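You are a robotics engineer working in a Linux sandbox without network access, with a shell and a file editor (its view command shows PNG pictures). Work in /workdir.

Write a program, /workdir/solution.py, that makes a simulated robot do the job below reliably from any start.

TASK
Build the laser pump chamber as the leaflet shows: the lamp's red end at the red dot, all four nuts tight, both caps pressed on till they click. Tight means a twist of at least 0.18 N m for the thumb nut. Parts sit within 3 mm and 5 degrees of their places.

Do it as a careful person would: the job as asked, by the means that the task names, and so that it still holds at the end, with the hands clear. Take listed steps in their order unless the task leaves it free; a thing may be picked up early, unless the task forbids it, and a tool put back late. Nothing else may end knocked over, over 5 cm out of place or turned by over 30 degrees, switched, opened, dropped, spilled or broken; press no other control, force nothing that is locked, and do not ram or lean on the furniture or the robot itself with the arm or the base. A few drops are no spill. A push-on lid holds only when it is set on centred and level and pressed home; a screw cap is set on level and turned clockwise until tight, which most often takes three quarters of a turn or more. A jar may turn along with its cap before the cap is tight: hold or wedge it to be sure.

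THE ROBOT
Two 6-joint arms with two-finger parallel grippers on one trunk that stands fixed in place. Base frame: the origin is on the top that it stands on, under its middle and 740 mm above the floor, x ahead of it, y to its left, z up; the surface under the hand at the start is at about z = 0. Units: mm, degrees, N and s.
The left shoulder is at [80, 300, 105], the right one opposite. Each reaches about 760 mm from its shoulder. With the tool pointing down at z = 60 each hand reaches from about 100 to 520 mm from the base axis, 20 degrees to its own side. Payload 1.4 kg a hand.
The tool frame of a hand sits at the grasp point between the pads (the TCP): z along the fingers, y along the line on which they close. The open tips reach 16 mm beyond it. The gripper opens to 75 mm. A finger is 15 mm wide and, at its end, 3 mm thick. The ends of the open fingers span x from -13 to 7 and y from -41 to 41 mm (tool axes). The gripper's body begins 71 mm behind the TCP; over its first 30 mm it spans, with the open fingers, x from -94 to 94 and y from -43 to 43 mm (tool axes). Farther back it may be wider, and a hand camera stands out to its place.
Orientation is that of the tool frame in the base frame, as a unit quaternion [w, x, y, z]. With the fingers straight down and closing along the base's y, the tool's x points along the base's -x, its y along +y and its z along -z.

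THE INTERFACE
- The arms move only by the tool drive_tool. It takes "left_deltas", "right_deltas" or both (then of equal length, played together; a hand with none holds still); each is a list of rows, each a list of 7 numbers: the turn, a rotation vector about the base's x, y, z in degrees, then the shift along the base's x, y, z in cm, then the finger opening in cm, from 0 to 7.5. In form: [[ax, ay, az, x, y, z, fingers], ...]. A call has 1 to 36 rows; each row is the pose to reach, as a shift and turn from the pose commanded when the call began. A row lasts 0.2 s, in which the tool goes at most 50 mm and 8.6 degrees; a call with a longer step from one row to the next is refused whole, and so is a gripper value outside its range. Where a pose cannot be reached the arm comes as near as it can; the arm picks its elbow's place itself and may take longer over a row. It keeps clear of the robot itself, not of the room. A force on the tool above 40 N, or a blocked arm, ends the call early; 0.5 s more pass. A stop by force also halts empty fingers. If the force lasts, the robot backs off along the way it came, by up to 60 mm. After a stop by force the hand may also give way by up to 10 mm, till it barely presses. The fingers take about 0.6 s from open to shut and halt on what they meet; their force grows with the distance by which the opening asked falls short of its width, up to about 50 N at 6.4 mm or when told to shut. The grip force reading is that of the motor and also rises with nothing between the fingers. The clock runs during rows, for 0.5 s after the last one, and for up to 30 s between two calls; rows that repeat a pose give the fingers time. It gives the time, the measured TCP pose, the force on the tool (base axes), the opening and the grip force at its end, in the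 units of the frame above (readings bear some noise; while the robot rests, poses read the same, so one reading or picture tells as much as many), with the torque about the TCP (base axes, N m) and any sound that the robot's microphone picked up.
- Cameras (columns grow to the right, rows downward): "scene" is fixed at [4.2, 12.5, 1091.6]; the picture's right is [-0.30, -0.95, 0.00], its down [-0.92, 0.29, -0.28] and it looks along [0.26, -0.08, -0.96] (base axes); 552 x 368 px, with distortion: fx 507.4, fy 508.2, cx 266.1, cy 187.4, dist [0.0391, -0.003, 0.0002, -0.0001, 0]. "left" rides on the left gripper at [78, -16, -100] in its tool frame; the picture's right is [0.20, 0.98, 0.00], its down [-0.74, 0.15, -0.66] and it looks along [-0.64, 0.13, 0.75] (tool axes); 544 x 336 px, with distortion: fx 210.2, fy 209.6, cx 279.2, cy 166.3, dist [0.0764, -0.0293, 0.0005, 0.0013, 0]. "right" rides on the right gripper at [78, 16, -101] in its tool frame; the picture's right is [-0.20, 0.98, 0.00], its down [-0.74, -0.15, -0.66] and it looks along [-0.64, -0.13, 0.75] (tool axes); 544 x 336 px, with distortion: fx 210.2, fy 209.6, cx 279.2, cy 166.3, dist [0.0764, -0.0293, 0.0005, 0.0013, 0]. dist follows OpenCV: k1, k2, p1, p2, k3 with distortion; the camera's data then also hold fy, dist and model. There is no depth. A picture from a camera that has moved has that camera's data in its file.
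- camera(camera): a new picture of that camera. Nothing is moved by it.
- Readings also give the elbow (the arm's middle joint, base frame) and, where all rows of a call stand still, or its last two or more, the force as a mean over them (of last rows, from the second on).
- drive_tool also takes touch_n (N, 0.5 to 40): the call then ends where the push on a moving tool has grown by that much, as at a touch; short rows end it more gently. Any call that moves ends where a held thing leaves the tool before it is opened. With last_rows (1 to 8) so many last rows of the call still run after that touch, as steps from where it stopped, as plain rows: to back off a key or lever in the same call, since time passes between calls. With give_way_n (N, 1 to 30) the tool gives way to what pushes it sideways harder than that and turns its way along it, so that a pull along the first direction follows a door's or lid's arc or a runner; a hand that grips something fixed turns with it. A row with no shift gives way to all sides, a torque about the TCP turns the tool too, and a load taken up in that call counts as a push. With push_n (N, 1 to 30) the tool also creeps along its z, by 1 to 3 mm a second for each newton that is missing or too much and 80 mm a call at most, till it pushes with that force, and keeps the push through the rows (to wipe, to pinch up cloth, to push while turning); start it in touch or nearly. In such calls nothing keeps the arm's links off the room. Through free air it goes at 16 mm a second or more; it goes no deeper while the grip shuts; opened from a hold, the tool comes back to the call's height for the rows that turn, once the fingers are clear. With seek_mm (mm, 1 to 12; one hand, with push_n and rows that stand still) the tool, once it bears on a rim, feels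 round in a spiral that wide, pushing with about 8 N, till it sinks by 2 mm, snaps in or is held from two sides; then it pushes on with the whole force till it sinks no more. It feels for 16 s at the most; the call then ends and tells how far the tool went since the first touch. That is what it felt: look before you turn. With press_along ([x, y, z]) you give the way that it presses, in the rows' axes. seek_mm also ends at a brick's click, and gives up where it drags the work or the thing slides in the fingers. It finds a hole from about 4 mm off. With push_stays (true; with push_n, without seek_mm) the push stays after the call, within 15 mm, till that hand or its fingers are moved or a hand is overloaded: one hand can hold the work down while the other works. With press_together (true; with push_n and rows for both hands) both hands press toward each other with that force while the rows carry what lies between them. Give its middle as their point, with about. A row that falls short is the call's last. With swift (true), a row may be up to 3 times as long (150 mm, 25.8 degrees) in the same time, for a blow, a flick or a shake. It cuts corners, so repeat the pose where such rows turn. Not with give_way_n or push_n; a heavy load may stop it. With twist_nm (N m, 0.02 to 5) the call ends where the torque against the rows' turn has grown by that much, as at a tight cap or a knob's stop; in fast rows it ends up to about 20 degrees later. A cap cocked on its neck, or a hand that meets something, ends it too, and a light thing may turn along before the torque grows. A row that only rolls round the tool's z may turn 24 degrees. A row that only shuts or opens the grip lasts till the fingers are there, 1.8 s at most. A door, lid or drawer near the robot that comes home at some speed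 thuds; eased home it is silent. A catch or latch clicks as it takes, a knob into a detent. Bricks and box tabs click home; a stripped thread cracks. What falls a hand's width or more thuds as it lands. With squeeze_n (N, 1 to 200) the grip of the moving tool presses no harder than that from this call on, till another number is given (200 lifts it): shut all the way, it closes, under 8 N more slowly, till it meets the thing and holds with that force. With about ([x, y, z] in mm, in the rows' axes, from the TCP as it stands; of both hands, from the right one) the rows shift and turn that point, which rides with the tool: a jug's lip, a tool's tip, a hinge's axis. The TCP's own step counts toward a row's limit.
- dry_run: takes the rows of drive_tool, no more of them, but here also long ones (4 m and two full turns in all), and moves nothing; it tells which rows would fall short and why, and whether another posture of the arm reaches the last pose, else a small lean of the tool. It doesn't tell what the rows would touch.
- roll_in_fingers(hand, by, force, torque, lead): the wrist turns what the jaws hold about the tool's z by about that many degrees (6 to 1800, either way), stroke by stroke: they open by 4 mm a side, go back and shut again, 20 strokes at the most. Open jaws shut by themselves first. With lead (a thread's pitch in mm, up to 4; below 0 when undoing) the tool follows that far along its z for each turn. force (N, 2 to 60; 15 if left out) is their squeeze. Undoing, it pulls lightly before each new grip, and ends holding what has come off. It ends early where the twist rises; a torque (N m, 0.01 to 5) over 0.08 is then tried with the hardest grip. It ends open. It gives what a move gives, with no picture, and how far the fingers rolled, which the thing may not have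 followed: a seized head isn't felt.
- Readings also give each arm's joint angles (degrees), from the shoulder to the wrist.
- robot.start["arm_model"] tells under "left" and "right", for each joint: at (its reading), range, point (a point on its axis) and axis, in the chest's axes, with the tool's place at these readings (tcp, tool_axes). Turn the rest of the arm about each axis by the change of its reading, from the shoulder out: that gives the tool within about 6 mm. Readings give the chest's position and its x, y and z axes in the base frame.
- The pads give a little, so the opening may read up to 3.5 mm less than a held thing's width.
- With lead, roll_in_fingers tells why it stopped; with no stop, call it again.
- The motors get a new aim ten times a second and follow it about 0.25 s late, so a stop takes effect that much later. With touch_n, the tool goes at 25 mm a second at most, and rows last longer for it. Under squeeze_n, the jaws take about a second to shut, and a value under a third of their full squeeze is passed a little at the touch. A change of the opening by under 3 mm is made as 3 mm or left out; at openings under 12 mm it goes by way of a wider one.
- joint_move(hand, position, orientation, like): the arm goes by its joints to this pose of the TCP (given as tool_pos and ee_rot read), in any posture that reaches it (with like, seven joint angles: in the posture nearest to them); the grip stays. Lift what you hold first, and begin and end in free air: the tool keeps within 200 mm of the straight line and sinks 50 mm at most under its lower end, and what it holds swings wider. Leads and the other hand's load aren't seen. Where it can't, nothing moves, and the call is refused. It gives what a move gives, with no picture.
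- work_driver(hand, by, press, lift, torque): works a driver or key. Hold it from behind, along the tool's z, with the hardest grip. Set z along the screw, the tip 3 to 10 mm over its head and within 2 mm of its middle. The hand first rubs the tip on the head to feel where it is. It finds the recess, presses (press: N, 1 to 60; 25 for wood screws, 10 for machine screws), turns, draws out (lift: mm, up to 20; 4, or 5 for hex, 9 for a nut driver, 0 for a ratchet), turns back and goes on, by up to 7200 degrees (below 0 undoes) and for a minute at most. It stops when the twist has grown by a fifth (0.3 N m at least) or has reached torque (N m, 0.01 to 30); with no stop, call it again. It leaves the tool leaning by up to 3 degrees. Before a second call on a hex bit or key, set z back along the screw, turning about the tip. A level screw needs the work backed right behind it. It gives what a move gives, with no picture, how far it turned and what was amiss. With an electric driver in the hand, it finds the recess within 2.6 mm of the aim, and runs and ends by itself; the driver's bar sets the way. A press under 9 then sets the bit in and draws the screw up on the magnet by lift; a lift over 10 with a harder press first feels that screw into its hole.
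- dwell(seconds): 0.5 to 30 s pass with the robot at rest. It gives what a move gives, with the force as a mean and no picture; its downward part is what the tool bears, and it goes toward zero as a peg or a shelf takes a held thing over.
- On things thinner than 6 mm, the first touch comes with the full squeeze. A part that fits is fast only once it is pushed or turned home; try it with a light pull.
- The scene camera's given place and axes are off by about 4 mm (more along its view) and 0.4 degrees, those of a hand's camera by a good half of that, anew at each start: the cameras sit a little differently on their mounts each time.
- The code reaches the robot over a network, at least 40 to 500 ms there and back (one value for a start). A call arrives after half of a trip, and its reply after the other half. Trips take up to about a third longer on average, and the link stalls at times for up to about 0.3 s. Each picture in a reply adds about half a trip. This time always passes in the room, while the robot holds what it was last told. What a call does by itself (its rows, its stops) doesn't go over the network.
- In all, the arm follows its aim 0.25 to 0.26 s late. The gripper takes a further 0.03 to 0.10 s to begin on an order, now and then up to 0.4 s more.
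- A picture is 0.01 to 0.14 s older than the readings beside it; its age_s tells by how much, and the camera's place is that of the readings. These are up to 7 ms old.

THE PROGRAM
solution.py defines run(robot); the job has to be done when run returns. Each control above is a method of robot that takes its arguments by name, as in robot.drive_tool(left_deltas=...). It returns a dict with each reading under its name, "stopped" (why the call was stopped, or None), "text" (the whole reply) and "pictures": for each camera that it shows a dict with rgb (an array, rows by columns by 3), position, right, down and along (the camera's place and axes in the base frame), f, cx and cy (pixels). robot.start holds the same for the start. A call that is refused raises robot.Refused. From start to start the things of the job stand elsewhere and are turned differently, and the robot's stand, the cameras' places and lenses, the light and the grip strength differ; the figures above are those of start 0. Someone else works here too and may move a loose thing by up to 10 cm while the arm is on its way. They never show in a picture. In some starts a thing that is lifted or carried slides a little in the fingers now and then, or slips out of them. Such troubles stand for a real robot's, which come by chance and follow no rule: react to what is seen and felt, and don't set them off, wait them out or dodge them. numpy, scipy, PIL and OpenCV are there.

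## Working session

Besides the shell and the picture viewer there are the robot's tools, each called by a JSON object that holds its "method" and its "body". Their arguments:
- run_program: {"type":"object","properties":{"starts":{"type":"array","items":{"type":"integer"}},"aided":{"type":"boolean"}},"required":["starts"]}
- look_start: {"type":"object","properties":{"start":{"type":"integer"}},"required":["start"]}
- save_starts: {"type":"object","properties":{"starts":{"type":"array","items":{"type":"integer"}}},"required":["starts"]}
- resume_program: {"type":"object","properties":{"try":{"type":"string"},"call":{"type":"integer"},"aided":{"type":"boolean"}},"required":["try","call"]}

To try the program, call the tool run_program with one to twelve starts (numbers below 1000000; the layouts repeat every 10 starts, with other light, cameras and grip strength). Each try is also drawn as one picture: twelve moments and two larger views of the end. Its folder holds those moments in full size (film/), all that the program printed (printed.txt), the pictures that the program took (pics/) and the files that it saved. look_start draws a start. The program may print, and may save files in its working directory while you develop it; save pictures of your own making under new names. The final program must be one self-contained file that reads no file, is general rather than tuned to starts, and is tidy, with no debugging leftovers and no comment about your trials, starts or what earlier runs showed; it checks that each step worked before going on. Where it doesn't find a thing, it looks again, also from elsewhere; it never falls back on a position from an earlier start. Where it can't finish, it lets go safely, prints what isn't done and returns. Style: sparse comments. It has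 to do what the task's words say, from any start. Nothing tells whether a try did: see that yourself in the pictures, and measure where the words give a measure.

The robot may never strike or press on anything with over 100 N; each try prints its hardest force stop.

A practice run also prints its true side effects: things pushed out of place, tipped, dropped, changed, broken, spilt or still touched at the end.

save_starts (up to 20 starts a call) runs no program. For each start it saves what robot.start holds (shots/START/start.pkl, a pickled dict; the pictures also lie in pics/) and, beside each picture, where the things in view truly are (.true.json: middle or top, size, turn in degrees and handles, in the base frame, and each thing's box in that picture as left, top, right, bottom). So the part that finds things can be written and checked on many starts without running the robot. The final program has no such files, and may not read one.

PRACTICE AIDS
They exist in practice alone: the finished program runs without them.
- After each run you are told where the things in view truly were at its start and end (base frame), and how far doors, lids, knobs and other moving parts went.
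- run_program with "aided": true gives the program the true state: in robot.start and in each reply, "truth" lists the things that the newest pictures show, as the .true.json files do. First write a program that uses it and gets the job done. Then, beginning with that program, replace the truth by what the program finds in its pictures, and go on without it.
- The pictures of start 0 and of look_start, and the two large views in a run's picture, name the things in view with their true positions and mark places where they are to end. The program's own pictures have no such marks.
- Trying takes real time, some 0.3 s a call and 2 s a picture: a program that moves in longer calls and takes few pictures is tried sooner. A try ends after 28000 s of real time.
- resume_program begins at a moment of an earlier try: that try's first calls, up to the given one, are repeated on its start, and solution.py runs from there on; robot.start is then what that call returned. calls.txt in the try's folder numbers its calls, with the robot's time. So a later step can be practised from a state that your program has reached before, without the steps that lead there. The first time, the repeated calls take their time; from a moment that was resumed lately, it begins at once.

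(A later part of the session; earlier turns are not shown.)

{"method": "run_program", "body": {"starts": [50,51,52,53,54,55,56,57,58,59], "aided": true}}

```text
start 50: the program ran to its end; ended at 2082 s after 815 calls; force stops 0; side effects: none; picture: runs/026_start50/film.png
truly, at the start (base frame, mm): tube saddle middle [202.0, -166.0, 12.0], turned -84.0 degrees; tube clamp middle [298.0, -282.0, 9.0], turned -78.0 degrees; tube saddle middle [279.0, -215.0, 12.0], turned -84.0 degrees; tube clamp middle [265.0, -351.0, 9.0], turned -87.0 degrees; flat reflector middle [442.0, 209.0, 7.0], turned -14.0 degrees; arched reflector middle [441.0, 345.0, 15.0], turned -6.0 degrees; laser rod middle [331.0, 272.0, 20.0], turned -111.0 degrees; arc lamp middle [286.0, 289.0, 20.0], turned -111.0 degrees; chamber cover middle [449.0, -284.0, 13.0], turned -91.0 degrees; thumb nut middle [451.0, 44.0, 8.0], turned -65.0 degrees; thumb nut middle [485.0, -23.0, 8.0], turned -90.0 degrees; thumb nut middle [365.0, -160.0, 8.0], turned -78.0 degrees; thumb nut middle [422.0, -155.0, 8.0], turned -119.0 degrees; blue port cap middle [448.0, 90.0, 11.0], turned -98.0 degrees; orange port cap middle [443.0, 134.0, 11.0], turned -112.0 degrees; tube rest middle [309.0, 281.0, 10.0], turned -111.0 degrees
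truly, at the end (base frame, mm): tube saddle middle [333.0, 55.0, 32.0], turned -90.0 degrees; tube clamp middle [332.0, -54.0, 53.0], turned -90.0 degrees; tube saddle middle [333.0, -55.0, 32.0], turned -90.0 degrees; laser rod middle [346.0, 0.0, 44.0], turned 90.0 degrees; arc lamp middle [320.0, 0.0, 44.0], turned -90.0 degrees; chamber cover middle [333.0, -1.0, 75.0], turned -90.0 degrees; thumb nut middle [297.0, -54.0, 77.0], turned -28.0 degrees; thumb nut middle [369.0, 54.0, 77.0], turned -26.0 degrees; thumb nut middle [297.0, 54.0, 77.0], turned -56.0 degrees; thumb nut middle [369.0, -54.0, 77.0], turned -67.0 degrees; blue port cap middle [363.0, 107.0, 32.0], turned -24.0 degrees; orange port cap middle [363.0, -107.0, 32.0], turned 143.0 degrees; tube rest middle [307.0, 281.0, 10.0], turned -111.0 degrees; push knob middle [333.0, 550.0, 9.0], turned -90.0 degrees; push knob middle [283.0, 550.0, 9.0], turned -90.0 degrees; push knob middle [383.0, 550.0, 9.0], turned -90.0 degrees
Trouble with the near left thumb nut: the thumb nut did not come between the fingers.
Trouble with the near right thumb nut: the thumb nut is not where it was.
The pump chamber is built.

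start 51: the program ran to its end; ended at 2062 s after 757 calls; force stops 0; side effects: none; picture: runs/026_start51/film.png
truly, at the start (base frame, mm): tube saddle middle [288.0, -216.0, 12.0], turned -84.0 degrees; tube clamp middle [289.0, -325.0, 9.0], turned -94.0 degrees; tube saddle middle [254.0, -273.0, 12.0], turned -111.0 degrees; tube clamp middle [258.0, -400.0, 9.0], turned -68.0 degrees; flat reflector middle [437.0, 137.0, 7.0], turned 3.0 degrees; arched reflector middle [530.0, 231.0, 15.0], turned -9.0 degrees; laser rod middle [304.0, 209.0, 20.0], turned -108.0 degrees; arc lamp middle [259.0, 224.0, 20.0], turned -108.0 degrees; chamber cover middle [449.0, -347.0, 13.0], turned -106.0 degrees; thumb nut middle [460.0, -18.0, 8.0], turned -95.0 degrees; thumb nut middle [440.0, -71.0, 8.0], turned -102.0 degrees; thumb nut middle [478.0, -129.0, 8.0], turned -79.0 degrees; thumb nut middle [437.0, -205.0, 8.0], turned -104.0 degrees; blue port cap middle [456.0, 51.0, 11.0], turned -84.0 degrees; orange port cap middle [492.0, 27.0, 11.0], turned -101.0 degrees; tube rest middle [282.0, 216.0, 10.0], turned -108.0 degrees
truly, at the end (base frame, mm): tube saddle middle [333.0, 5.0, 32.0], turned -90.0 degrees; tube clamp middle [333.0, -104.0, 53.0], turned -90.0 degrees; tube saddle middle [334.0, -105.0, 32.0], turned -90.0 degrees; tube clamp middle [333.0, 4.0, 53.0], turned -90.0 degrees; laser rod middle [346.0, -49.0, 44.0], turned -90.0 degrees; arc lamp middle [320.0, -49.0, 44.0], turned -90.0 degrees; chamber cover middle [333.0, -51.0, 75.0], turned -90.0 degrees; thumb nut middle [369.0, 4.0, 77.0], turned -92.0 degrees; thumb nut middle [297.0, -104.0, 77.0], turned 9.0 degrees; thumb nut middle [297.0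, 4.0, 77.0], turned -22.0 degrees; thumb nut middle [369.0, -104.0, 77.0], turned -4.0 degrees; blue port cap middle [363.0, 57.0, 32.0], turned -144.0 degrees; orange port cap middle [363.0, -157.0, 32.0], turned -131.0 degrees; tube rest middle [280.0, 217.0, 10.0], turned -108.0 degrees; relay middle [493.0, 500.0, 16.0], turned -90.0 degrees; pump chamber leaflet middle [632.0, -43.0, 133.0], turned -93.0 degrees
The pump chamber is built.

start 52: the program ran to its end; ended at 1868 s after 690 calls; force stops 0; side effects: none; picture: runs/026_start52/film.png
truly, at the start (base frame, mm): tube saddle middle [297.0, -221.0, 12.0], turned -92.0 degrees; tube clamp middle [425.0, -228.0, 9.0], turned -107.0 degrees; tube saddle middle [264.0, -285.0, 12.0], turned -90.0 degrees; tube clamp middle [344.0, -345.0, 9.0], turned -82.0 degrees; flat reflector middle [454.0, 124.0, 7.0], turned -1.0 degrees; arched reflector middle [348.0, 282.0, 15.0], turned 7.0 degrees; laser rod middle [227.0, 99.0, 20.0], turned -97.0 degrees; arc lamp middle [179.0, 105.0, 20.0], turned -97.0 degrees; chamber cover middle [464.0, -337.0, 13.0], turned -87.0 degrees; thumb nut middle [452.0, 15.0, 8.0], turned -70.0 degrees; thumb nut middle [462.0, -47.0, 8.0], turned -96.0 degrees; thumb nut middle [452.0, -108.0, 8.0], turned -124.0 degrees; thumb nut middle [495.0, -159.0, 8.0], turned -70.0 degrees; blue port cap middle [351.0, 141.0, 11.0], turned -69.0 degrees; orange port cap middle [499.0, 59.0, 11.0], turned -110.0 degrees; push knob middle [383.0, 500.0, 9.0], turned -90.0 degrees
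truly, at the end (base frame, mm): tube saddle middle [333.0, 4.0, 32.0], turned -90.0 degrees; tube clamp middle [333.0, 4.0, 53.0], turned -90.0 degrees; tube saddle middle [333.0, -104.0, 32.0], turned -90.0 degrees; tube clamp middle [332.0, -105.0, 53.0], turned -90.0 degrees; laser rod middle [346.0, -49.0, 44.0], turned -90.0 degrees; arc lamp middle [320.0, -51.0, 44.0], turned -90.0 degrees; chamber cover middle [333.0, -51.0, 75.0], turned -90.0 degrees; thumb nut middle [297.0, -104.0, 77.0], turned 115.0 degrees; thumb nut middle [369.0, 4.0, 77.0], turned -91.0 degrees; thumb nut middle [369.0, -104.0, 77.0], turned -96.0 degrees; thumb nut middle [297.0, 4.0, 77.0], turned 3.0 degrees; blue port cap middle [363.0, 57.0, 32.0], turned -39.0 degrees; orange port cap middle [363.0, -157.0, 32.0], turned -126.0 degrees; relay middle [493.0, 500.0, 16.0], turned -90.0 degrees; tube rest middle [203.0, 102.0, 10.0], turned -98.0 degrees; pump chamber leaflet middle [639.0, -49.0, 133.0], turned -89.0 degrees
Trouble with the arched reflector: the arched reflector is not where it was.
The pump chamber is built.

start 53: the program ran to its end; ended at 1998 s after 825 calls; force stops 0; side effects: none; picture: runs/026_start53/film.png
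truly, at the start (base frame, mm): tube saddle middle [203.0, -182.0, 12.0], turned -92.0 degrees; tube clamp middle [254.0, -247.0, 9.0], turned -91.0 degrees; tube saddle middle [335.0, -167.0, 12.0], turned -99.0 degrees; tube clamp middle [260.0, -315.0, 9.0], turned -84.0 degrees; flat reflector middle [440.0, 180.0, 7.0], turned 0.0 degrees; arched reflector middle [467.0, 283.0, 15.0], turned 29.0 degrees; laser rod middle [329.0, 296.0, 20.0], turned -74.0 degrees; arc lamp middle [283.0, 283.0, 20.0], turned -74.0 degrees; chamber cover middle [444.0, -307.0, 13.0], turned -104.0 degrees; thumb nut middle [452.0, 48.0, 8.0], turned -88.0 degrees; thumb nut middle [492.0, 3.0, 8.0], turned -103.0 degrees; thumb nut middle [428.0, -85.0, 8.0], turned -79.0 degrees; thumb nut middle [441.0, -150.0, 8.0], turned -81.0 degrees; blue port cap middle [421.0, 112.0, 11.0], turned -103.0 degrees; orange port cap middle [484.0, 122.0, 11.0], turned -94.0 degrees; tube rest middle [307.0, 290.0, 10.0], turned -74.0 degrees
truly, at the end (base frame, mm): tube saddle middle [333.0, -54.0, 32.0], turned -90.0 degrees; tube clamp middle [333.0, 54.0, 53.0], turned -90.0 degrees; tube saddle middle [333.0, 54.0, 32.0], turned -90.0 degrees; tube clamp middle [333.0, -55.0, 53.0], turned -90.0 degrees; laser rod middle [346.0, 1.0, 44.0], turned -90.0 degrees; arc lamp middle [320.0, 0.0, 44.0], turned -90.0 degrees; chamber cover middle [332.0, -1.0, 75.0], turned -90.0 degrees; thumb nut middle [297.0, 54.0, 77.0], turned -137.0 degrees; thumb nut middle [369.0, 54.0, 77.0], turned -52.0 degrees; thumb nut middle [297.0, -54.0, 77.0], turned -42.0 degrees; thumb nut middle [369.0, -54.0, 77.0], turned 18.0 degrees; blue port cap middle [363.0, 107.0, 32.0], turned -73.0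 degrees; orange port cap middle [363.0, -107.0, 32.0], turned -160.0 degrees; tube rest middle [308.0, 290.0, 10.0], turned -73.0 degrees; push knob middle [333.0, 550.0, 9.0], turned -90.0 degrees; push knob middle [283.0, 550.0, 9.0], turned -90.0 degrees
Trouble with the left saddle: the saddle slipped out of the fingers.
Trouble with the far left thumb nut: the thumb nut is not where it was.
Trouble with the far left thumb nut: the thumb nut is not where it was.
Trouble with the far left thumb nut: the thumb nut is not where it was.
The pump chamber is built.

start 54: the program ran to its end; ended at 1686 s after 757 calls; force stops 0; side effects: none; picture: runs/026_start54/film.png
truly, at the start (base frame, mm): tube saddle middle [351.0, -218.0, 12.0], turned -78.0 degrees; tube clamp middle [353.0, -285.0, 9.0], turned -119.0 degrees; tube saddle middle [221.0, -204.0, 12.0], turned -102.0 degrees; tube clamp middle [339.0, -387.0, 9.0], turned -125.0 degrees; flat reflector middle [450.0, 139.0, 7.0], turned 15.0 degrees; arched reflector middle [450.0, 241.0, 15.0], turned 1.0 degrees; laser rod middle [315.0, 233.0, 20.0], turned -115.0 degrees; arc lamp middle [272.0, 253.0, 20.0], turned -115.0 degrees; chamber cover middle [463.0, -335.0, 13.0], turned -90.0 degrees; thumb nut middle [447.0, 7.0, 8.0], turned -75.0 degrees; thumb nut middle [490.0, -48.0, 8.0], turned -117.0 degrees; thumb nut middle [493.0, -95.0, 8.0], turned -80.0 degrees; thumb nut middle [465.0, -206.0, 8.0], turned -115.0 degrees; blue port cap middle [490.0, 15.0, 11.0], turned -76.0 degrees; orange port cap middle [436.0, 65.0, 11.0], turned -104.0 degrees; tube rest middle [294.0, 242.0, 10.0], turned -115.0 degrees
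truly, at the end (base frame, mm): tube saddle middle [333.0, -104.0, 32.0], turned -90.0 degrees; tube clamp middle [333.0, -104.0, 53.0], turned -90.0 degrees; tube saddle middle [333.0, 5.0, 32.0], turned -90.0 degrees; tube clamp middle [333.0, 4.0, 53.0], turned -90.0 degrees; flat reflector middle [333.0, -50.0, 27.0], turned -90.0 degrees; laser rod middle [346.0, -49.0, 44.0], turned 90.0 degrees; arc lamp middle [320.0, -49.0, 44.0], turned -90.0 degrees; chamber cover middle [333.0, -50.0, 75.0], turned -90.0 degrees; thumb nut middle [369.0, 4.0, 77.0], turned -54.0 degrees; thumb nut middle [297.0, -104.0, 77.0], turned -96.0 degrees; thumb nut middle [297.0, 4.0, 77.0], turned -40.0 degrees; thumb nut middle [369.0, -104.0, 77.0], turned -56.0 degrees; blue port cap middle [363.0, 57.0, 32.0], turned -135.0 degrees; orange port cap middle [363.0, -157.0, 32.0], turned -59.0 degrees; tube rest middle [293.0, 243.0, 10.0], turned -115.0 degrees; push knob middle [333.0, 500.0, 9.0], turned -90.0 degrees
The pump chamber is built.

start 55: the program ran to its end; ended at 1818 s after 716 calls; force stops 0; side effects: none; picture: runs/026_start55/film.png
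truly, at the start (base frame, mm): tube saddle middle [187.0, -206.0, 12.0], turned -98.0 degrees; tube clamp middle [242.0, -333.0, 9.0], turned -83.0 degrees; tube saddle middle [314.0, -238.0, 12.0], turned -65.0 degrees; tube clamp middle [318.0, -404.0, 9.0], turned -88.0 degrees; flat reflector middle [436.0, 147.0, 7.0], turned 0.0 degrees; arched reflector middle [517.0, 225.0, 15.0], turned -10.0 degrees; laser rod middle [313.0, 214.0, 20.0], turned -117.0 degrees; arc lamp middle [270.0, 235.0, 20.0], turned -117.0 degrees; chamber cover middle [451.0, -302.0, 13.0], turned -93.0 degrees; thumb nut middle [491.0, -91.0, 8.0], turned -106.0 degrees; thumb nut middle [462.0, -17.0, 8.0], turned -118.0 degrees; thumb nut middle [432.0, -95.0, 8.0], turned -75.0 degrees; thumb nut middle [440.0, -201.0, 8.0], turned -117.0 degrees; blue port cap middle [454.0, 69.0, 11.0], turned -120.0 degrees; orange port cap middle [503.0, 57.0, 11.0], turned -94.0 degrees; tube rest middle [292.0, 224.0, 10.0], turned -117.0 degrees
truly, at the end (base frame, mm): tube saddle middle [334.0, 4.0, 32.0], turned -90.0 degrees; tube clamp middle [333.0, -105.0, 53.0], turned -90.0 degrees; tube saddle middle [333.0, -104.0, 32.0], turned -90.0 degrees; tube clamp middle [333.0, 4.0, 53.0], turned -90.0 degrees; laser rod middle [346.0, -49.0, 44.0], turned 90.0 degrees; arc lamp middle [320.0, -51.0, 44.0], turned -90.0 degrees; chamber cover middle [332.0, -50.0, 75.0], turned -90.0 degrees; thumb nut middle [369.0, 4.0, 77.0], turned -72.0 degrees; thumb nut middle [297.0, -104.0, 77.0], turned 23.0 degrees; thumb nut middle [297.0, 4.0, 77.0], turned 21.0 degrees; thumb nut middle [369.0, -104.0, 77.0], turned -75.0 degrees; blue port cap middle [363.0, 57.0, 32.0], turned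 -150.0 degrees; orange port cap middle [363.0, -157.0, 32.0], turned -109.0 degrees; tube rest middle [291.0, 225.0, 10.0], turned -117.0 degrees; push knob middle [333.0, 500.0, 9.0], turned -90.0 degrees; push knob middle [383.0, 500.0, 9.0], turned -90.0 degrees
The pump chamber is built.

start 56: the program ran to its end; ended at 1695 s after 727 calls; force stops 0; side effects: none; picture: runs/026_start56/film.png
truly, at the start (base frame, mm): tube saddle middle [320.0, -170.0, 12.0], turned -93.0 degrees; tube clamp middle [295.0, -278.0, 9.0], turned -85.0 degrees; tube saddle middle [210.0, -212.0, 12.0], turned -124.0 degrees; tube clamp middle [367.0, -342.0, 9.0], turned -71.0 degrees; flat reflector middle [446.0, 197.0, 7.0], turned -6.0 degrees; arched reflector middle [473.0, 306.0, 15.0], turned 25.0 degrees; laser rod middle [349.0, 215.0, 20.0], turned -93.0 degrees; arc lamp middle [301.0, 217.0, 20.0], turned -93.0 degrees; chamber cover middle [437.0, -233.0, 13.0], turned -89.0 degrees; thumb nut middle [450.0, 51.0, 8.0], turned -85.0 degrees; thumb nut middle [467.0, -2.0, 8.0], turned -56.0 degrees; thumb nut middle [477.0, -83.0, 8.0], turned -68.0 degrees; thumb nut middle [434.0, -134.0, 8.0], turned -99.0 degrees; blue port cap middle [449.0, 110.0, 11.0], turned -83.0 degrees; orange port cap middle [491.0, 75.0, 11.0], turned -79.0 degrees; tube rest middle [325.0, 216.0, 10.0], turned -93.0 degrees
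truly, at the end (base frame, mm): tube saddle middle [333.0, 55.0, 32.0], turned -90.0 degrees; tube clamp middle [333.0, -54.0, 53.0], turned -90.0 degrees; tube saddle middle [333.0, -54.0, 32.0], turned -90.0 degrees; laser rod middle [346.0, 0.0, 44.0], turned -90.0 degrees; arc lamp middle [320.0, 1.0, 44.0], turned -90.0 degrees; chamber cover middle [333.0, 0.0, 75.0], turned -90.0 degrees; thumb nut middle [297.0, 54.0, 77.0], turned -122.0 degrees; thumb nut middle [369.0, 54.0, 77.0], turned -145.0 degrees; thumb nut middle [297.0, -54.0, 77.0], turned 57.0 degrees; thumb nut middle [369.0, -54.0, 77.0], turned -43.0 degrees; blue port cap middle [363.0, 107.0, 32.0], turned -53.0 degrees; orange port cap middle [363.0, -107.0, 32.0], turned -124.0 degrees; tube rest middle [325.0, 216.0, 10.0], turned -93.0 degrees; pump chamber leaflet middle [623.0, -23.0, 133.0], turned -89.0 degrees
Trouble with the right saddle: the saddle is not where it was.
The pump chamber is built.

start 57: the program ran to its end; ended at 1606 s after 688 calls; force stops 0; side effects: none; picture: runs/026_start57/film.png
truly, at the start (base frame, mm): tube saddle middle [312.0, -180.0, 12.0], turned -81.0 degrees; tube clamp middle [291.0, -273.0, 9.0], turned -88.0 degrees; tube saddle middle [268.0, -238.0, 12.0], turned -90.0 degrees; tube clamp middle [385.0, -353.0, 9.0], turned -110.0 degrees; flat reflector middle [420.0, 181.0, 7.0], turned -24.0 degrees; arched reflector middle [447.0, 324.0, 15.0], turned 13.0 degrees; laser rod middle [326.0, 286.0, 20.0], turned -90.0 degrees; arc lamp middle [278.0, 286.0, 20.0], turned -90.0 degrees; chamber cover middle [449.0, -236.0, 13.0], turned -88.0 degrees; thumb nut middle [484.0, 56.0, 8.0], turned -69.0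 degrees; thumb nut middle [423.0, 6.0, 8.0], turned -92.0 degrees; thumb nut middle [471.0, -9.0, 8.0], turned -124.0 degrees; thumb nut middle [469.0, -77.0, 8.0], turned -97.0 degrees; blue port cap middle [421.0, 71.0, 11.0], turned -97.0 degrees; orange port cap middle [486.0, 103.0, 11.0], turned -81.0 degrees; tube rest middle [303.0, 286.0, 10.0], turned -90.0 degrees
truly, at the end (base frame, mm): tube saddle middle [334.0, -55.0, 32.0], turned -90.0 degrees; tube clamp middle [333.0, -55.0, 53.0], turned -90.0 degrees; tube saddle middle [333.0, 55.0, 32.0], turned -90.0 degrees; tube clamp middle [333.0, 54.0, 53.0], turned -91.0 degrees; laser rod middle [346.0, -1.0, 44.0], turned -90.0 degrees; arc lamp middle [320.0, 1.0, 44.0], turned -90.0 degrees; chamber cover middle [332.0, 0.0, 75.0], turned -90.0 degrees; thumb nut middle [297.0, 54.0, 77.0], turned -27.0 degrees; thumb nut middle [297.0, -54.0, 77.0], turned 20.0 degrees; thumb nut middle [369.0, 54.0, 77.0], turned -44.0 degrees; thumb nut middle [369.0, -54.0, 77.0], turned -55.0 degrees; blue port cap middle [363.0, 107.0, 32.0], turned -112.0 degrees; orange port cap middle [363.0, -107.0, 32.0], turned -47.0 degrees; tube rest middle [302.0, 286.0, 10.0], turned -90.0 degrees; relay middle [493.0, 550.0, 16.0], turned -90.0 degrees; pump chamber leaflet middle [616.0, -16.0, 133.0], turned -90.0 degrees
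The pump chamber is built.

start 58: the program ran to its end; ended at 319 s after 159 calls; force stops 0; side effects: none; picture: runs/026_start58/film.png
truly, at the start (base frame, mm): tube saddle middle [206.0, -105.0, 12.0], turned -109.0 degrees; tube clamp middle [349.0, -267.0, 9.0], turned -113.0 degrees; tube saddle middle [235.0, -182.0, 12.0], turned -101.0 degrees; tube clamp middle [335.0, -345.0, 9.0], turned -122.0 degrees; flat reflector middle [449.0, 198.0, 7.0], turned 28.0 degrees; arched reflector middle [461.0, 327.0, 15.0], turned 5.0 degrees; laser rod middle [339.0, 270.0, 20.0], turned -104.0 degrees; arc lamp middle [292.0, 281.0, 20.0], turned -104.0 degrees; chamber cover middle [471.0, -267.0, 13.0], turned -90.0 degrees; thumb nut middle [496.0, 6.0, 8.0], turned -105.0 degrees; thumb nut middle [437.0, -11.0, 8.0], turned -92.0 degrees; thumb nut middle [468.0, -58.0, 8.0], turned -82.0 degrees; thumb nut middle [353.0, -170.0, 8.0], turned -58.0 degrees; blue port cap middle [434.0, 41.0, 11.0], turned -105.0 degrees; orange port cap middle [442.0, 112.0, 11.0], turned -99.0 degrees; tube rest middle [316.0, 275.0, 10.0], turned -104.0 degrees
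truly, at the end (base frame, mm): tube saddle middle [332.0, -55.0, 32.0], turned -90.0 degrees; tube clamp middle [349.0, -267.0, 9.0], turned -113.0 degrees; tube saddle middle [194.0, -97.0, 9.0], turned -86.0 degrees; tube clamp middle [335.0, -345.0, 9.0], turned -122.0 degrees; flat reflector middle [449.0, 198.0, 7.0], turned 28.0 degrees; arched reflector middle [461.0, 327.0, 15.0], turned 5.0 degrees; laser rod middle [339.0, 270.0, 20.0], turned -104.0 degrees; arc lamp middle [292.0, 281.0, 20.0], turned -104.0 degrees; chamber cover middle [471.0, -267.0, 13.0], turned -90.0 degrees; thumb nut middle [496.0, 6.0, 8.0], turned -105.0 degrees; thumb nut middle [437.0, -11.0, 8.0], turned -92.0 degrees; thumb nut middle [468.0, -58.0, 8.0], turned -82.0 degrees; thumb nut middle [353.0, -170.0, 8.0], turned -58.0 degrees; blue port cap middle [434.0, 41.0, 11.0], turned -105.0 degrees; orange port cap middle [442.0, 112.0, 11.0], turned -99.0 degrees; tube rest middle [316.0, 275.0, 10.0], turned -104.0 degrees
Trouble with the right saddle: the saddle slipped out of the fingers.
Trouble with the left saddle: the saddle cannot be gripped where it seems to lie.
Trouble with the left saddle: the saddle cannot be gripped where it seems to lie.
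Trouble with the left saddle: the saddle cannot be gripped where it seems to lie.
Trouble with the left saddle: the saddle cannot be gripped where it seems to lie.
Trouble with the left saddle: the saddle cannot be gripped where it seems to lie.
Trouble with the left saddle: the saddle cannot be gripped where it seems to lie.
Trouble with the left saddle: the saddle cannot be gripped where it seems to lie.
Trouble with the left saddle: the saddle cannot be gripped where it seems to lie.
Trouble with the left saddle: the saddle cannot be gripped where it seems to lie.
Not done: left saddle, flat reflector, laser rod, lamp, arched reflector, right clamp, left clamp, cover, far right thumb nut, near left thumb nut, far left thumb nut, near right thumb nut, blue cap, orange cap.

start 59: the program ran to its end; ended at 2154 s after 839 calls; force stops 0; side effects: none; picture: runs/026_start59/film.png
truly, at the start (base frame, mm): tube saddle middle [357.0, -171.0, 12.0], turned -89.0 degrees; tube clamp middle [229.0, -139.0, 9.0], turned -101.0 degrees; tube saddle middle [215.0, -216.0, 12.0], turned -102.0 degrees; tube clamp middle [281.0, -339.0, 9.0], turned -97.0 degrees; flat reflector middle [459.0, 193.0, 7.0], turned -31.0 degrees; arched reflector middle [468.0, 321.0, 15.0], turned -38.0 degrees; laser rod middle [347.0, 280.0, 20.0], turned -86.0 degrees; arc lamp middle [299.0, 277.0, 20.0], turned -86.0 degrees; chamber cover middle [455.0, -291.0, 13.0], turned -85.0 degrees; thumb nut middle [493.0, -30.0, 8.0], turned -87.0 degrees; thumb nut middle [449.0, 48.0, 8.0], turned -121.0 degrees; thumb nut middle [486.0, -76.0, 8.0], turned -105.0 degrees; thumb nut middle [434.0, -87.0, 8.0], turned -70.0 degrees; blue port cap middle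 [353.0, 164.0, 11.0], turned -92.0 degrees; orange port cap middle [496.0, 120.0, 11.0], turned -96.0 degrees; tube rest middle [324.0, 279.0, 10.0], turned -86.0 degrees
truly, at the end (base frame, mm): tube saddle middle [334.0, -54.0, 32.0], turned -90.0 degrees; tube clamp middle [333.0, 54.0, 53.0], turned -90.0 degrees; tube saddle middle [333.0, 55.0, 32.0], turned 90.0 degrees; tube clamp middle [333.0, -55.0, 53.0], turned -90.0 degrees; laser rod middle [346.0, 0.0, 44.0], turned -90.0 degrees; arc lamp middle [320.0, 0.0, 44.0], turned -90.0 degrees; chamber cover middle [332.0, -1.0, 75.0], turned -90.0 degrees; thumb nut middle [297.0, -54.0, 77.0], turned -50.0 degrees; thumb nut middle [369.0, 54.0, 77.0], turned -56.0 degrees; thumb nut middle [369.0, -54.0, 77.0], turned 1.0 degrees; blue port cap middle [363.0, 107.0, 32.0], turned -63.0 degrees; orange port cap middle [363.0, -107.0, 32.0], turned -70.0 degrees; tube rest middle [326.0, 278.0, 10.0], turned -88.0 degrees; push knob middle [333.0, 550.0, 9.0], turned -90.0 degrees; push knob middle [283.0, 550.0, 9.0], turned -90.0 degrees; push knob middle [383.0, 550.0, 9.0], turned -90.0 degrees
Trouble with the right saddle: the saddle is not where it was.
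Trouble with the left clamp: the clamp does not go into its seat.
Trouble with the left clamp: the clamp slipped out of the fingers.
The pump chamber is built.
```

```bash
cd /workdir; cut -c1-230 runs/026_start58/notes.txt | sed -n 1,62p
```

```text
#19 mount 0.95 [0.5 0.8 -0.9 -0.3 0.0 0.1]
#38 mount 0.92 [3.9 1.1 1.8 -0.1 0.1 0.0]
#38 base 0.59 [0.5 0.9 -0.9 0.1 -0.0 0.1 0.0 0.0 0.0]
#38 world [337.9 0.5 20.2] [542.0 -221.5 0.0 542.0 214.5 0.0] [('saddle', [210.0, -104.0, 0.0], 160), ('saddle', [239.0, -181.0, -0.0], 168), ('blue cap', [440.0, 40.0, -1.0], 0), ('orange cap', [449.0, 110.0, -0.0], 0), ('thumb n
#38 CHECKPOINT
#39 plan saddle 2.83 right 0.07 [-0.0 0.0 23.0] -12.37 -0.82
#41 base 0.66 [-2.4 1.4 -0.1 -0.3 1.4 0.3 0.0 0.0 0.0]
#41 refit saddle 0.91 1.00 0.76 [0.4 1.3 -2.7 -0.0 -0.3 0.2] Terr[3.8 2.6 -3.0]y-101t0
#44 refit saddle 0.83 1.00 0.39 [1.1 -0.4 0.1 0.0 -0.4 -0.3] Terr[4.8 2.3 -3.0]y-101t0
#46 gripped [1.2 -0.7 -0.7 -0.1 -0.1 0.1] [-0.3 0.2 0.8 0.1 -0.0 -0.3] 17.80
#48 hold saddle 0.86 [-0.3 0.1 -0.2 -0.3 -0.3 0.1] 17.80 Terr[3.9 1.4 -1.9]y-101t0
#49 EVENT None stopped in row 7 (right hand): the held thing left the tool; the commanded pose is now the False
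#49 PRINT Trouble with the right saddle: the saddle slipped out of the fingers.
#59 fallen 52 37 [np.float32(19.0), np.float32(78.0)] ['(11.72 0.68 [282.6 -186.0 23.7] 179.34)', '(8.79 0.49 [283.1 -186.8 -0.9] 0.66)', '(3.53 0.21 [282.9 -176.5 39.8] 177.42)', '(2.17 0.13 [302.1 -24.1 27.2] 90.00)']
#59   loose ['(11.72 0.68 [282.6 -186.0 23.7] 179.21)', '(10.74 0.59 [282.5 -186.3 -0.3] 0.84)', '(11.69 0.68 [282.6 -186.0 23.8] 179.18)', '(3.54 0.24 [306.2 -18.5 25.9] 102.83)']
#59   lies [282.6 -186.0 23.7] 179.34 Terr[2.5 1.8 -0.3]y81t180
#59   lies [210.2 -103.5 0.1] 0.01 Terr[4.2 1.5 0.1]y-109t0
#60 plan saddle 3.94 right 0.01 [20.0 -0.0 23.0] -20.25 -0.82
#63 refit saddle 0.85 1.00 0.78 [0.1 0.9 -0.6 0.3 0.0 0.1] Terr[4.3 2.3 -0.5]y-109t0
#66 refit saddle 0.83 1.00 0.24 [0.9 0.5 0.4 0.0 -0.0 -0.4] Terr[5.2 2.9 -0.0]y-109t0
#69 gripped [0.2 -0.7 -1.3 -0.1 0.2 -0.3] [-0.7 0.5 0.8 0.0 -0.1 0.3] 17.80
#71 hold saddle 0.84 [-0.1 0.1 0.1 -0.2 -0.2 -0.3] 17.80 Terr[4.6 1.8 0.1]y-110t0
#74 hold saddle 0.85 [0.0 0.2 0.1 -0.2 0.1 -0.1] 17.80 Terr[4.3 0.4 -0.0]y-90t1
#76   down 59.20 [-0.7 -0.2 -55.2 0.2 -0.1 0.1]
#77   down 46.60 [-0.5 0.0 -46.5 0.1 -0.1 0.1]
#78   rub 46.60 [0.8 0.5 -40.4 0.1 0.3 -0.2]
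#80   home [0.6 -0.4 1.4 -0.1 0.3 -0.1]
#81 hold saddle 0.83 [-0.4 -0.2 0.2 -0.0 -0.4 0.2] 17.80 Terr[4.9 0.7 -0.7]y-90t0
#81   seated [-0.1 0.1 1.0 -0.1 0.9 0.0]
#85 refit saddle 0.89 0.94 0.71 [-0.3 -0.4 -0.5 0.3 -0.2 0.0] Terr[4.4 1.0 0.1]y-90t0
#85 PLACED right saddle 0.89 [-0.3 -0.4 -0.5 0.3 -0.2 0.0] T[332.0 -55.0 32.0]y-90t0
#85 CHECKPOINT
#88 plan saddle 35.90 right 0.00 [0.1 -0.2 -5.0] -10.40 -0.00
#90 refit saddle 0.86 1.00 0.88 [-0.0 -0.5 -0.1 1.0 -0.3 0.1] Terr[2.6 1.6 -0.4]y81t180
#93 refit saddle 0.85 1.00 0.44 [0.0 -0.1 0.6 -0.1 -0.2 0.1] Terr[2.7 1.5 0.2]y81t180
#94 gripped [0.6 0.2 -1.3 -0.0 -0.0 -0.1] [0.8 0.2 -0.1 -0.4 -0.5 0.1] 17.40
#96 hold saddle 0.84 [0.5 -0.1 0.0 0.0 0.0 0.1] 17.40 Terr[2.5 1.7 0.5]y80t180
#99   set down [0.3 -2.3 1.1 -2.2 -0.2 -0.9] [-0.3 -0.1 3.0]
#109 fallen 22 18 [] ['(16.67 0.70 [198.8 -106.3 9.2] 89.84)', '(16.65 0.70 [198.8 -106.3 9.2] 89.84)', '(16.65 0.70 [198.8 -106.3 9.2] 89.84)', '(13.19 0.54 [197.4 -82.3 9.3] 90.11)']
#109   loose ['(16.66 0.70 [198.8 -106.3 9.2] 89.79)', '(16.66 0.70 [198.8 -106.3 9.2] 89.79)', '(16.66 0.70 [198.8 -106.3 9.2] 89.79)', '(13.21 0.54 [197.4 -82.3 9.3] 90.15)']
#109   lies [198.8 -106.3 9.2] 89.84 Terr[4.1 2.7 0.3]y-86t90
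#109 PRINT Trouble with the left saddle: the saddle cannot be gripped where it seems to lie.
#115 fallen 22 18 [] ['(15.16 0.68 [198.3 -106.1 9.1] 89.49)', '(15.16 0.68 [198.3 -106.1 9.1] 89.49)', '(15.16 0.68 [198.3 -106.1 9.1] 89.49)', '(11.86 0.51 [197.0 -82.1 9.3] 90.48)']
#115   loose ['(15.10 0.68 [198.3 -106.1 9.0] 89.32)', '(15.10 0.68 [198.3 -106.1 9.0] 89.32)', '(15.10 0.68 [198.3 -106.1 9.0] 89.32)', '(11.81 0.51 [197.0 -82.1 9.4] 90.71)']
#115   lies [198.3 -106.1 9.1] 89.49 Terr[3.7 2.9 0.2]y-86t90
#115 PRINT Trouble with the left saddle: the saddle cannot be gripped where it seems to lie.
#121 fallen 22 18 [] ['(15.74 0.71 [198.6 -106.2 9.1] 89.43)', '(15.74 0.71 [198.6 -106.2 9.1] 89.43)', '(15.74 0.71 [198.6 -106.2 9.1] 89.43)', '(12.49 0.54 [197.3 -82.2 9.3] 90.49)']
#121   loose ['(15.76 0.71 [198.6 -106.2 9.1] 89.31)', '(15.76 0.71 [198.6 -106.2 9.1] 89.31)', '(15.76 0.71 [198.6 -106.2 9.1] 89.31)', '(12.47 0.54 [197.3 -82.2 9.4] 90.65)']
#121   lies [198.6 -106.2 9.1] 89.43 Terr[4.0 2.8 0.3]y-86t90
#121 PRINT Trouble with the left saddle: the saddle cannot be gripped where it seems to lie.
#127 fallen 22 18 [] ['(16.08 0.72 [198.4 -106.3 9.5] 89.48)', '(16.08 0.72 [198.4 -106.3 9.5] 89.48)', '(16.08 0.72 [198.4 -106.3 9.5] 89.48)', '(12.51 0.54 [197.1 -82.3 9.7] 90.42)']
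#127   loose ['(16.10 0.72 [198.4 -106.3 9.5] 89.37)', '(16.10 0.72 [198.4 -106.3 9.5] 89.37)', '(16.10 0.72 [198.4 -106.3 9.5] 89.37)', '(12.46 0.54 [197.1 -82.3 9.7] 90.58)']
#127   lies [198.4 -106.3 9.5] 89.48 Terr[3.8 2.7 0.7]y-86t90
#127 PRINT Trouble with the left saddle: the saddle cannot be gripped where it seems to lie.
#133 fallen 22 18 [] ['(15.68 0.71 [198.4 -106.2 9.7] 89.38)', '(15.68 0.71 [198.4 -106.2 9.7] 89.38)', '(15.68 0.71 [198.4 -106.2 9.7] 89.38)', '(12.37 0.54 [197.0 -82.2 9.9] 90.50)']
#133   loose ['(15.70 0.71 [198.4 -106.2 9.7] 89.15)', '(15.70 0.71 [198.4 -106.2 9.7] 89.16)', '(15.70 0.71 [198.4 -106.2 9.7] 89.16)', '(12.38 0.54 [197.0 -82.2 10.0] 90.80)']
#133   lies [198.4 -106.2 9.7] 89.38 Terr[3.7 2.8 0.8]y-86t90
#133 PRINT Trouble with the left saddle: the saddle cannot be gripped where it seems to lie.
#139 fallen 22 18 [] ['(15.87 0.71 [198.6 -106.1 9.4] 89.38)', '(15.87 0.71 [198.6 -106.1 9.4] 89.38)', '(15.87 0.71 [198.6 -106.1 9.4] 89.38)', '(12.56 0.54 [197.3 -82.2 9.6] 90.56)']
#139   loose ['(15.86 0.71 [198.6 -106.1 9.4] 89.25)', '(15.86 0.71 [198.6 -106.1 9.4] 89.25)', '(15.86 0.71 [198.6 -106.1 9.4] 89.25)', '(12.53 0.54 [197.3 -82.1 9.7] 90.74)']
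#139   lies [198.6 -106.1 9.4] 89.38 Terr[3.9 2.9 0.5]y-86t90
#139 PRINT Trouble with the left saddle: the saddle cannot be gripped where it seems to lie.
```

```bash
cd /workdir; for s in 50 51 52 53 54 55 56 57 59; do echo "== $s"; grep -E "PRINT|AGAIN|lagging|search|EVENT|wide|cpu|Traceback" runs/026_start$s/notes.txt | grep -v "EVENT snap" | grep -vE "EVENT None (the twist|.*twist)" | cut -c1-150 | head -32; done
```

```text
== 50
#138 lagging [-2.3 0.9 -4.5 0.1 0.0 -0.0] [0.5 -0.3 1.6]
#238 lagging [0.0 -0.6 -5.7 0.4 0.1 -0.3] [-1.6 -0.7 0.1]
#248 lagging [-2.9 0.4 -5.4 0.4 0.5 -0.2] [-0.4 -0.6 -2.7]
#322 EVENT None stopped in row 5 (right hand): the torque grew by the amount asked; the commanded pose is  False
#347 EVENT None stopped in row 20 (right hand): the torque grew by the amount asked; the commanded pose is False
#366 lagging [-13.4 9.3 1.0 2.5 2.9 -0.7] [2.4 -1.9 1.0]
#371 PRINT Trouble with the near left thumb nut: the thumb nut did not come between the fingers.
#375 lagging [8.9 -4.3 -0.5 1.5 -2.0 0.3] [1.9 -0.3 0.3]
#387 lagging [-1.4 1.2 -4.7 -0.5 0.3 0.4] [-0.5 0.9 -0.5]
#400 EVENT None stopped in row 16 (right hand): the torque grew by the amount asked; the commanded pose is False
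#446 EVENT None stopped in row 14 (right hand): the torque grew by the amount asked; the commanded pose is False
#467 EVENT None stopped in row 14 (right hand): the torque grew by the amount asked; the commanded pose is False
#489 EVENT None stopped in row 11 (right hand): the torque grew by the amount asked; the commanded pose is False
#533 EVENT None stopped in row 10 (left hand): the torque grew by the amount asked; the commanded pose is  False
#549 EVENT None stopped in row 11 (left hand): the torque grew by the amount asked; the commanded pose is  False
#585 EVENT None stopped in row 27 (left hand): the torque grew by the amount asked; the commanded pose is  False
#621 EVENT None stopped in row 4 (left hand): the torque grew by the amount asked; the commanded pose is n False
#640 search thumb nut right [300.0 -360.0 125.0] 0
#642 search thumb nut right [400.0 -360.0 125.0] 0
#644 search thumb nut right [300.0 -170.0 125.0] 0
#646 search thumb nut right [220.0 -60.0 125.0] 0
#647 lagging [1.6 -10.4 -2.3 -1.6 0.5 -0.6] [0.2 6.5 1.5]
#649 search thumb nut right [220.0 -340.0 125.0] 0
#651 search thumb nut left [300.0 360.0 125.0] 1
#654 PRINT Trouble with the near right thumb nut: the thumb nut is not where it was.
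#682 EVENT None stopped in row 23 (left hand): the torque grew by the amount asked; the commanded pose is  False
#735 EVENT None stopped in row 25 (left hand): the torque grew by the amount asked; the commanded pose is  False
#780 lagging [-8.8 4.6 -2.3 1.3 1.6 -0.4] [-4.7 2.3 -1.0]
#815 PRINT The pump chamber is built.
#815 cpu 32.57
== 51
#66 lagging [-0.7 -3.1 -4.4 -0.5 -0.0 -0.0] [0.6 1.2 0.7]
#108   AGAIN Terr[0.4 -2.0 -0.6]y-90t1
#118   AGAIN Terr[-0.7 -0.9 -0.6]y-90t1
#130   AGAIN Terr[-0.5 -1.4 -0.4]y-90t1
#167 lagging [-1.4 2.3 -4.3 0.2 0.1 -0.3] [0.9 -0.5 1.5]
#288 lagging [-3.4 -0.5 -3.6 0.6 0.5 0.2] [2.7 1.7 -2.0]
#303 lagging [0.2 -2.8 -5.3 -0.4 0.4 0.0] [4.2 0.2 0.9]
#349 EVENT None stopped in row 21 (right hand): the torque grew by the amount asked; the commanded pose is False
#389 EVENT None stopped in row 25 (right hand): the held thing left the tool; the commanded pose is now th False
#406 lagging [-0.3 -0.7 -5.5 0.3 0.1 -0.4] [-1.2 -0.9 -0.6]
#470 EVENT None stopped in row 21 (right hand): the torque grew by the amount asked; the commanded pose is False
#591 lagging [-1.6 -1.8 -6.1 -0.1 -1.1 0.4] [-0.3 0.0 -1.3]
#626 EVENT None stopped in row 26 (right hand): the torque grew by the amount asked; the commanded pose is False
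#654 EVENT None stopped in row 27 (right hand): the torque grew by the amount asked; the commanded pose is False
#670 EVENT None stopped in row 19 (right hand): the torque grew by the amount asked; the commanded pose is False
#698 lagging [-2.8 1.0 -5.0 0.1 0.3 -0.2] [1.4 -0.4 0.1]
#757 PRINT The pump chamber is built.
#757 cpu 31.22
== 52
#65 lagging [-3.2 -3.0 -3.0 -0.3 0.3 -0.0] [0.8 0.8 0.4]
#124   wide [-0.4 -0.5 -0.1 0.0 -0.1 0.2] 0.36 [4.4 -0.4 -6.6 -0.0 -3.2 0.3] 0.66
#138 lagging [-1.6 0.4 -5.3 -0.1 0.5 -0.1] [1.1 1.9 0.0]
#164 PRINT Trouble with the arched reflector: the arched reflector is not where it was.
#201 lagging [-1.1 1.9 -4.9 -0.1 0.4 -0.2] [-2.3 -1.9 -1.3]
#251   wide [0.1 -1.6 2.3 0.8 -2.6 0.1] 0.51 [-0.9 0.1 7.1 0.1 -2.1 -0.1] 0.76
#253 EVENT None stopped in row 3 (right hand): the force on the tool changed by as much as was asked; the  False
#255 EVENT None stopped in row 3 (right hand): the force on the tool changed by as much as was asked; the  False
#260   AGAIN Terr[1.1 1.0 3.7]y-89t0
#336 EVENT None stopped in row 25 (right hand): the torque grew by the amount asked; the commanded pose is False
#353 lagging [-2.2 -2.1 -5.9 -0.1 0.6 -0.4] [5.3 1.9 1.2]
#418 EVENT None stopped in row 26 (right hand): the torque grew by the amount asked; the commanded pose is False
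#439 lagging [-1.1 -2.3 -5.8 -0.4 0.6 -0.4] [0.8 0.2 0.6]
#474 EVENT None stopped in row 7 (right hand): the torque grew by the amount asked; the commanded pose is  False
#520 EVENT None stopped in row 18 (right hand): the torque grew by the amount asked; the commanded pose is False
#603 EVENT None stopped in row 22 (right hand): the torque grew by the amount asked; the commanded pose is False
#651 lagging [-4.4 0.1 -3.9 -0.2 0.7 -0.0] [1.5 -0.6 0.3]
#654 lagging [-0.3 0.6 -6.7 -1.0 0.3 0.4] [0.7 0.2 1.3]
#690 PRINT The pump chamber is built.
#690 cpu 28.72
== 53
#40 search lamp right [300.0 -360.0 125.0] 0
#42 search lamp right [400.0 -360.0 125.0] 0
#44 search lamp right [300.0 -170.0 125.0] 0
#46 search lamp right [220.0 -60.0 125.0] 0
#48 search lamp right [220.0 -340.0 125.0] 0
#50 search lamp left [300.0 360.0 125.0] 1
#81 EVENT None stopped in row 3 (right hand): the held thing left the tool; the commanded pose is now the False
#81 PRINT Trouble with the left saddle: the saddle slipped out of the fingers.
#129 lagging [-3.3 2.6 -4.7 0.3 -0.7 -0.1] [2.6 -2.6 0.1]
#168 lagging [-2.7 1.5 -4.8 -0.0 0.3 0.2] [0.3 -0.3 -0.4]
#224   wide [-0.1 0.3 -0.2 0.2 0.1 0.2] 0.43 [0.9 0.4 -2.4 0.2 2.3 0.4] 0.47
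#291   wide [0.0 -0.0 -0.1 -0.0 0.7 0.1] 0.27 [0.3 0.1 6.7 -0.0 -0.8 0.0] 0.70
#351 EVENT None stopped in row 27 (right hand): the torque grew by the amount asked; the commanded pose is False
#427 EVENT None stopped in row 13 (left hand): the torque grew by the amount asked; the commanded pose is  False
#447 EVENT None stopped in row 20 (left hand): the torque grew by the amount asked; the commanded pose is  False
#474 EVENT None stopped in row 27 (left hand): the torque grew by the amount asked; the commanded pose is  False
#502 EVENT None stopped in row 18 (left hand): the torque grew by the amount asked; the commanded pose is  False
#527 EVENT None stopped in row 4 (left hand): the torque grew by the amount asked; the commanded pose is n False
#549 PRINT Trouble with the far left thumb nut: the thumb nut is not where it was.
#555 PRINT Trouble with the far left thumb nut: the thumb nut is not where it was.
#561 PRINT Trouble with the far left thumb nut: the thumb nut is not where it was.
#566 lagging [1.6 -1.4 6.3 -0.5 -0.8 -0.0] [-4.2 4.1 -1.7]
#611 EVENT None stopped in row 24 (left hand): the torque grew by the amount asked; the commanded pose is  False
#653 EVENT None stopped in row 4 (left hand): the torque grew by the amount asked; the commanded pose is n False
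#734 EVENT None stopped in row 23 (right hand): the torque grew by the amount asked; the commanded pose is False
#786 lagging [-1.2 0.7 -5.5 0.5 0.2 -0.2] [0.9 -0.5 1.0]
#825 PRINT The pump chamber is built.
#825 cpu 41.20
== 54
#49 lagging [-3.0 0.2 -5.7 -0.2 0.5 0.1] [1.4 0.5 -0.8]
#147 lagging [-3.0 2.5 -3.6 0.3 0.1 0.0] [-0.5 1.6 0.6]
#270 lagging [2.3 -1.4 -4.3 0.0 0.0 -0.2] [-6.9 -1.2 -1.6]
#292 EVENT None stopped in row 25 (right hand): the torque grew by the amount asked; the commanded pose is False
#347 EVENT None stopped in row 24 (right hand): the torque grew by the amount asked; the commanded pose is False
#368 lagging [0.1 -0.8 -6.4 -0.3 0.2 -0.3] [2.8 1.6 0.2]
#434 EVENT None stopped in row 7 (right hand): the torque grew by the amount asked; the commanded pose is  False
#455 EVENT None stopped in row 17 (right hand): the torque grew by the amount asked; the commanded pose is False
#522 EVENT None stopped in row 4 (left hand): the torque grew by the amount asked; the commanded pose is n False
#556 EVENT None stopped in row 4 (left hand): the torque grew by the amount asked; the commanded pose is n False
#572 EVENT None stopped in row 15 (left hand): the torque grew by the amount asked; the commanded pose is  False
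#620 EVENT None stopped in row 13 (right hand): the torque grew by the amount asked; the commanded pose is False
#668 EVENT None stopped in row 12 (right hand): the torque grew by the amount asked; the commanded pose is False
#722 lagging [1.8 3.0 -3.7 -0.1 -0.2 0.2] [-3.2 -4.0 -1.5]
#757 PRINT The pump chamber is built.
#757 cpu 31.32
== 55
#263 lagging [1.0 -1.6 -5.0 -0.1 -0.1 0.1] [-0.5 0.4 0.2]
#327 EVENT None stopped in row 22 (right hand): the torque grew by the amount asked; the commanded pose is False
#381 EVENT None stopped in row 27 (right hand): the torque grew by the amount asked; the commanded pose is False
#435 lagging [-0.6 -0.3 -6.0 0.4 0.7 -0.4] [-4.7 -1.9 -2.2]
#466 EVENT None stopped in row 21 (right hand): the torque grew by the amount asked; the commanded pose is False
#503 EVENT None stopped in row 25 (right hand): the torque grew by the amount asked; the commanded pose is False
#531 EVENT None stopped in row 10 (right hand): the held thing left the tool; the commanded pose is now th False
#587 EVENT None stopped in row 15 (right hand): the torque grew by the amount asked; the commanded pose is False
#628 EVENT None stopped in row 9 (right hand): the torque grew by the amount asked; the commanded pose is  False
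#716 PRINT The pump chamber is built.
#716 cpu 30.09
== 56
#41 PRINT Trouble with the right saddle: the saddle is not where it was.
#46 lagging [-3.2 -0.8 -4.1 -0.3 0.1 -1.1] [1.2 0.7 1.2]
#72 search saddle right [300.0 -360.0 125.0] 0
#74 search saddle right [400.0 -360.0 125.0] 0
#75 lagging [-3.1 -0.6 -4.2 -0.1 0.6 -0.4] [1.3 -0.2 1.4]
#77 search saddle right [300.0 -170.0 125.0] 1
#233 lagging [-0.2 2.0 -4.6 0.2 0.3 -0.3] [-4.7 -5.5 -2.2]
#259 lagging [-3.8 -0.9 -3.4 0.7 0.9 -0.1] [2.1 1.7 -1.0]
#283 lagging [-1.3 -1.2 -5.1 -0.5 -0.3 0.2] [0.8 1.6 0.3]
#443 EVENT None stopped in row 19 (left hand): the torque grew by the amount asked; the commanded pose is  False
#459 EVENT None stopped in row 3 (left hand): the torque grew by the amount asked; the commanded pose is n False
#476 lagging [-0.3 2.1 -5.8 0.3 0.6 0.1] [-1.8 0.5 -0.9]
#542 EVENT None stopped in row 21 (left hand): the torque grew by the amount asked; the commanded pose is  False
#558 EVENT None stopped in row 3 (left hand): the torque grew by the amount asked; the commanded pose is n False
#586 lagging [0.0 0.2 -5.4 0.0 -0.7 0.2] [-2.5 -3.3 -2.5]
#646 EVENT None stopped in row 4 (right hand): the torque grew by the amount asked; the commanded pose is  False
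#727 PRINT The pump chamber is built.
#727 cpu 33.58
== 57
#87 lagging [7.1 -1.2 -0.3 -0.1 -0.3 0.1] [-0.6 0.3 -0.8]
#98 lagging [-1.7 -0.0 -5.3 0.8 0.1 -0.2] [0.6 -0.2 -0.4]
#124 lagging [-1.6 0.1 -5.0 0.3 0.4 0.1] [-0.5 1.5 -0.1]
#172   wide [1.0 0.2 0.8 0.3 0.1 0.1] 0.35 [2.0 0.1 1.9 0.0 -5.1 0.2] 0.68
#322 EVENT None stopped in row 20 (right hand): the torque grew by the amount asked; the commanded pose is False
#419 lagging [0.7 1.3 -5.8 0.1 0.1 -0.0] [-1.8 1.7 -1.5]
#453 EVENT None stopped in row 12 (left hand): the torque grew by the amount asked; the commanded pose is  False
#497 EVENT None stopped in row 12 (left hand): the torque grew by the amount asked; the commanded pose is  False
#558 EVENT None stopped in row 20 (right hand): the torque grew by the amount asked; the commanded pose is False
#599 EVENT None stopped in row 7 (right hand): the torque grew by the amount asked; the commanded pose is  False
#662 lagging [2.3 -4.3 5.5 -1.3 -0.6 0.2] [-2.9 4.1 -3.2]
#688 PRINT The pump chamber is built.
#688 cpu 30.05
== 59
#40 search lamp right [300.0 -360.0 125.0] 0
#42 search lamp right [400.0 -360.0 125.0] 0
#44 search lamp right [300.0 -170.0 125.0] 0
#46 search lamp right [220.0 -60.0 125.0] 0
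#47 lagging [0.9 -7.0 -1.1 -1.0 0.6 -0.6] [-0.1 6.3 1.5]
#49 search lamp right [220.0 -340.0 125.0] 0
#51 search lamp left [300.0 360.0 125.0] 1
#53 lagging [-2.8 15.3 4.2 1.9 2.2 0.7] [1.9 1.4 1.1]
#55 PRINT Trouble with the right saddle: the saddle is not where it was.
#131   AGAIN Terr[0.6 -1.8 -0.4]y-90t0
#266   AGAIN Terr[1.3 -1.0 2.2]y-90t2
#280   AGAIN Terr[1.0 -1.0 2.1]y-89t3
#293   AGAIN Terr[1.5 -1.5 2.4]y-89t3
#306   AGAIN Terr[1.2 -1.0 1.5]y-89t2
#308 PRINT Trouble with the left clamp: the clamp does not go into its seat.
#336 EVENT None stopped in row 6 (right hand): the held thing left the tool; the commanded pose is now the False
#336 PRINT Trouble with the left clamp: the clamp slipped out of the fingers.
#344 search clamp right [220.0 -60.0 125.0] 1
#355 lagging [-1.0 0.5 -5.1 -0.8 -0.1 0.1] [1.6 1.2 -0.6]
#487 EVENT None stopped in row 4 (right hand): the torque grew by the amount asked; the commanded pose is  False
#517 lagging [-2.6 0.1 -5.1 0.6 -0.2 -0.3] [3.8 -3.3 1.3]
#571 EVENT None stopped in row 24 (left hand): the torque grew by the amount asked; the commanded pose is  False
#672 EVENT None stopped in row 7 (right hand): the torque grew by the amount asked; the commanded pose is  False
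#839 PRINT The pump chamber is built.
#839 cpu 46.59
```

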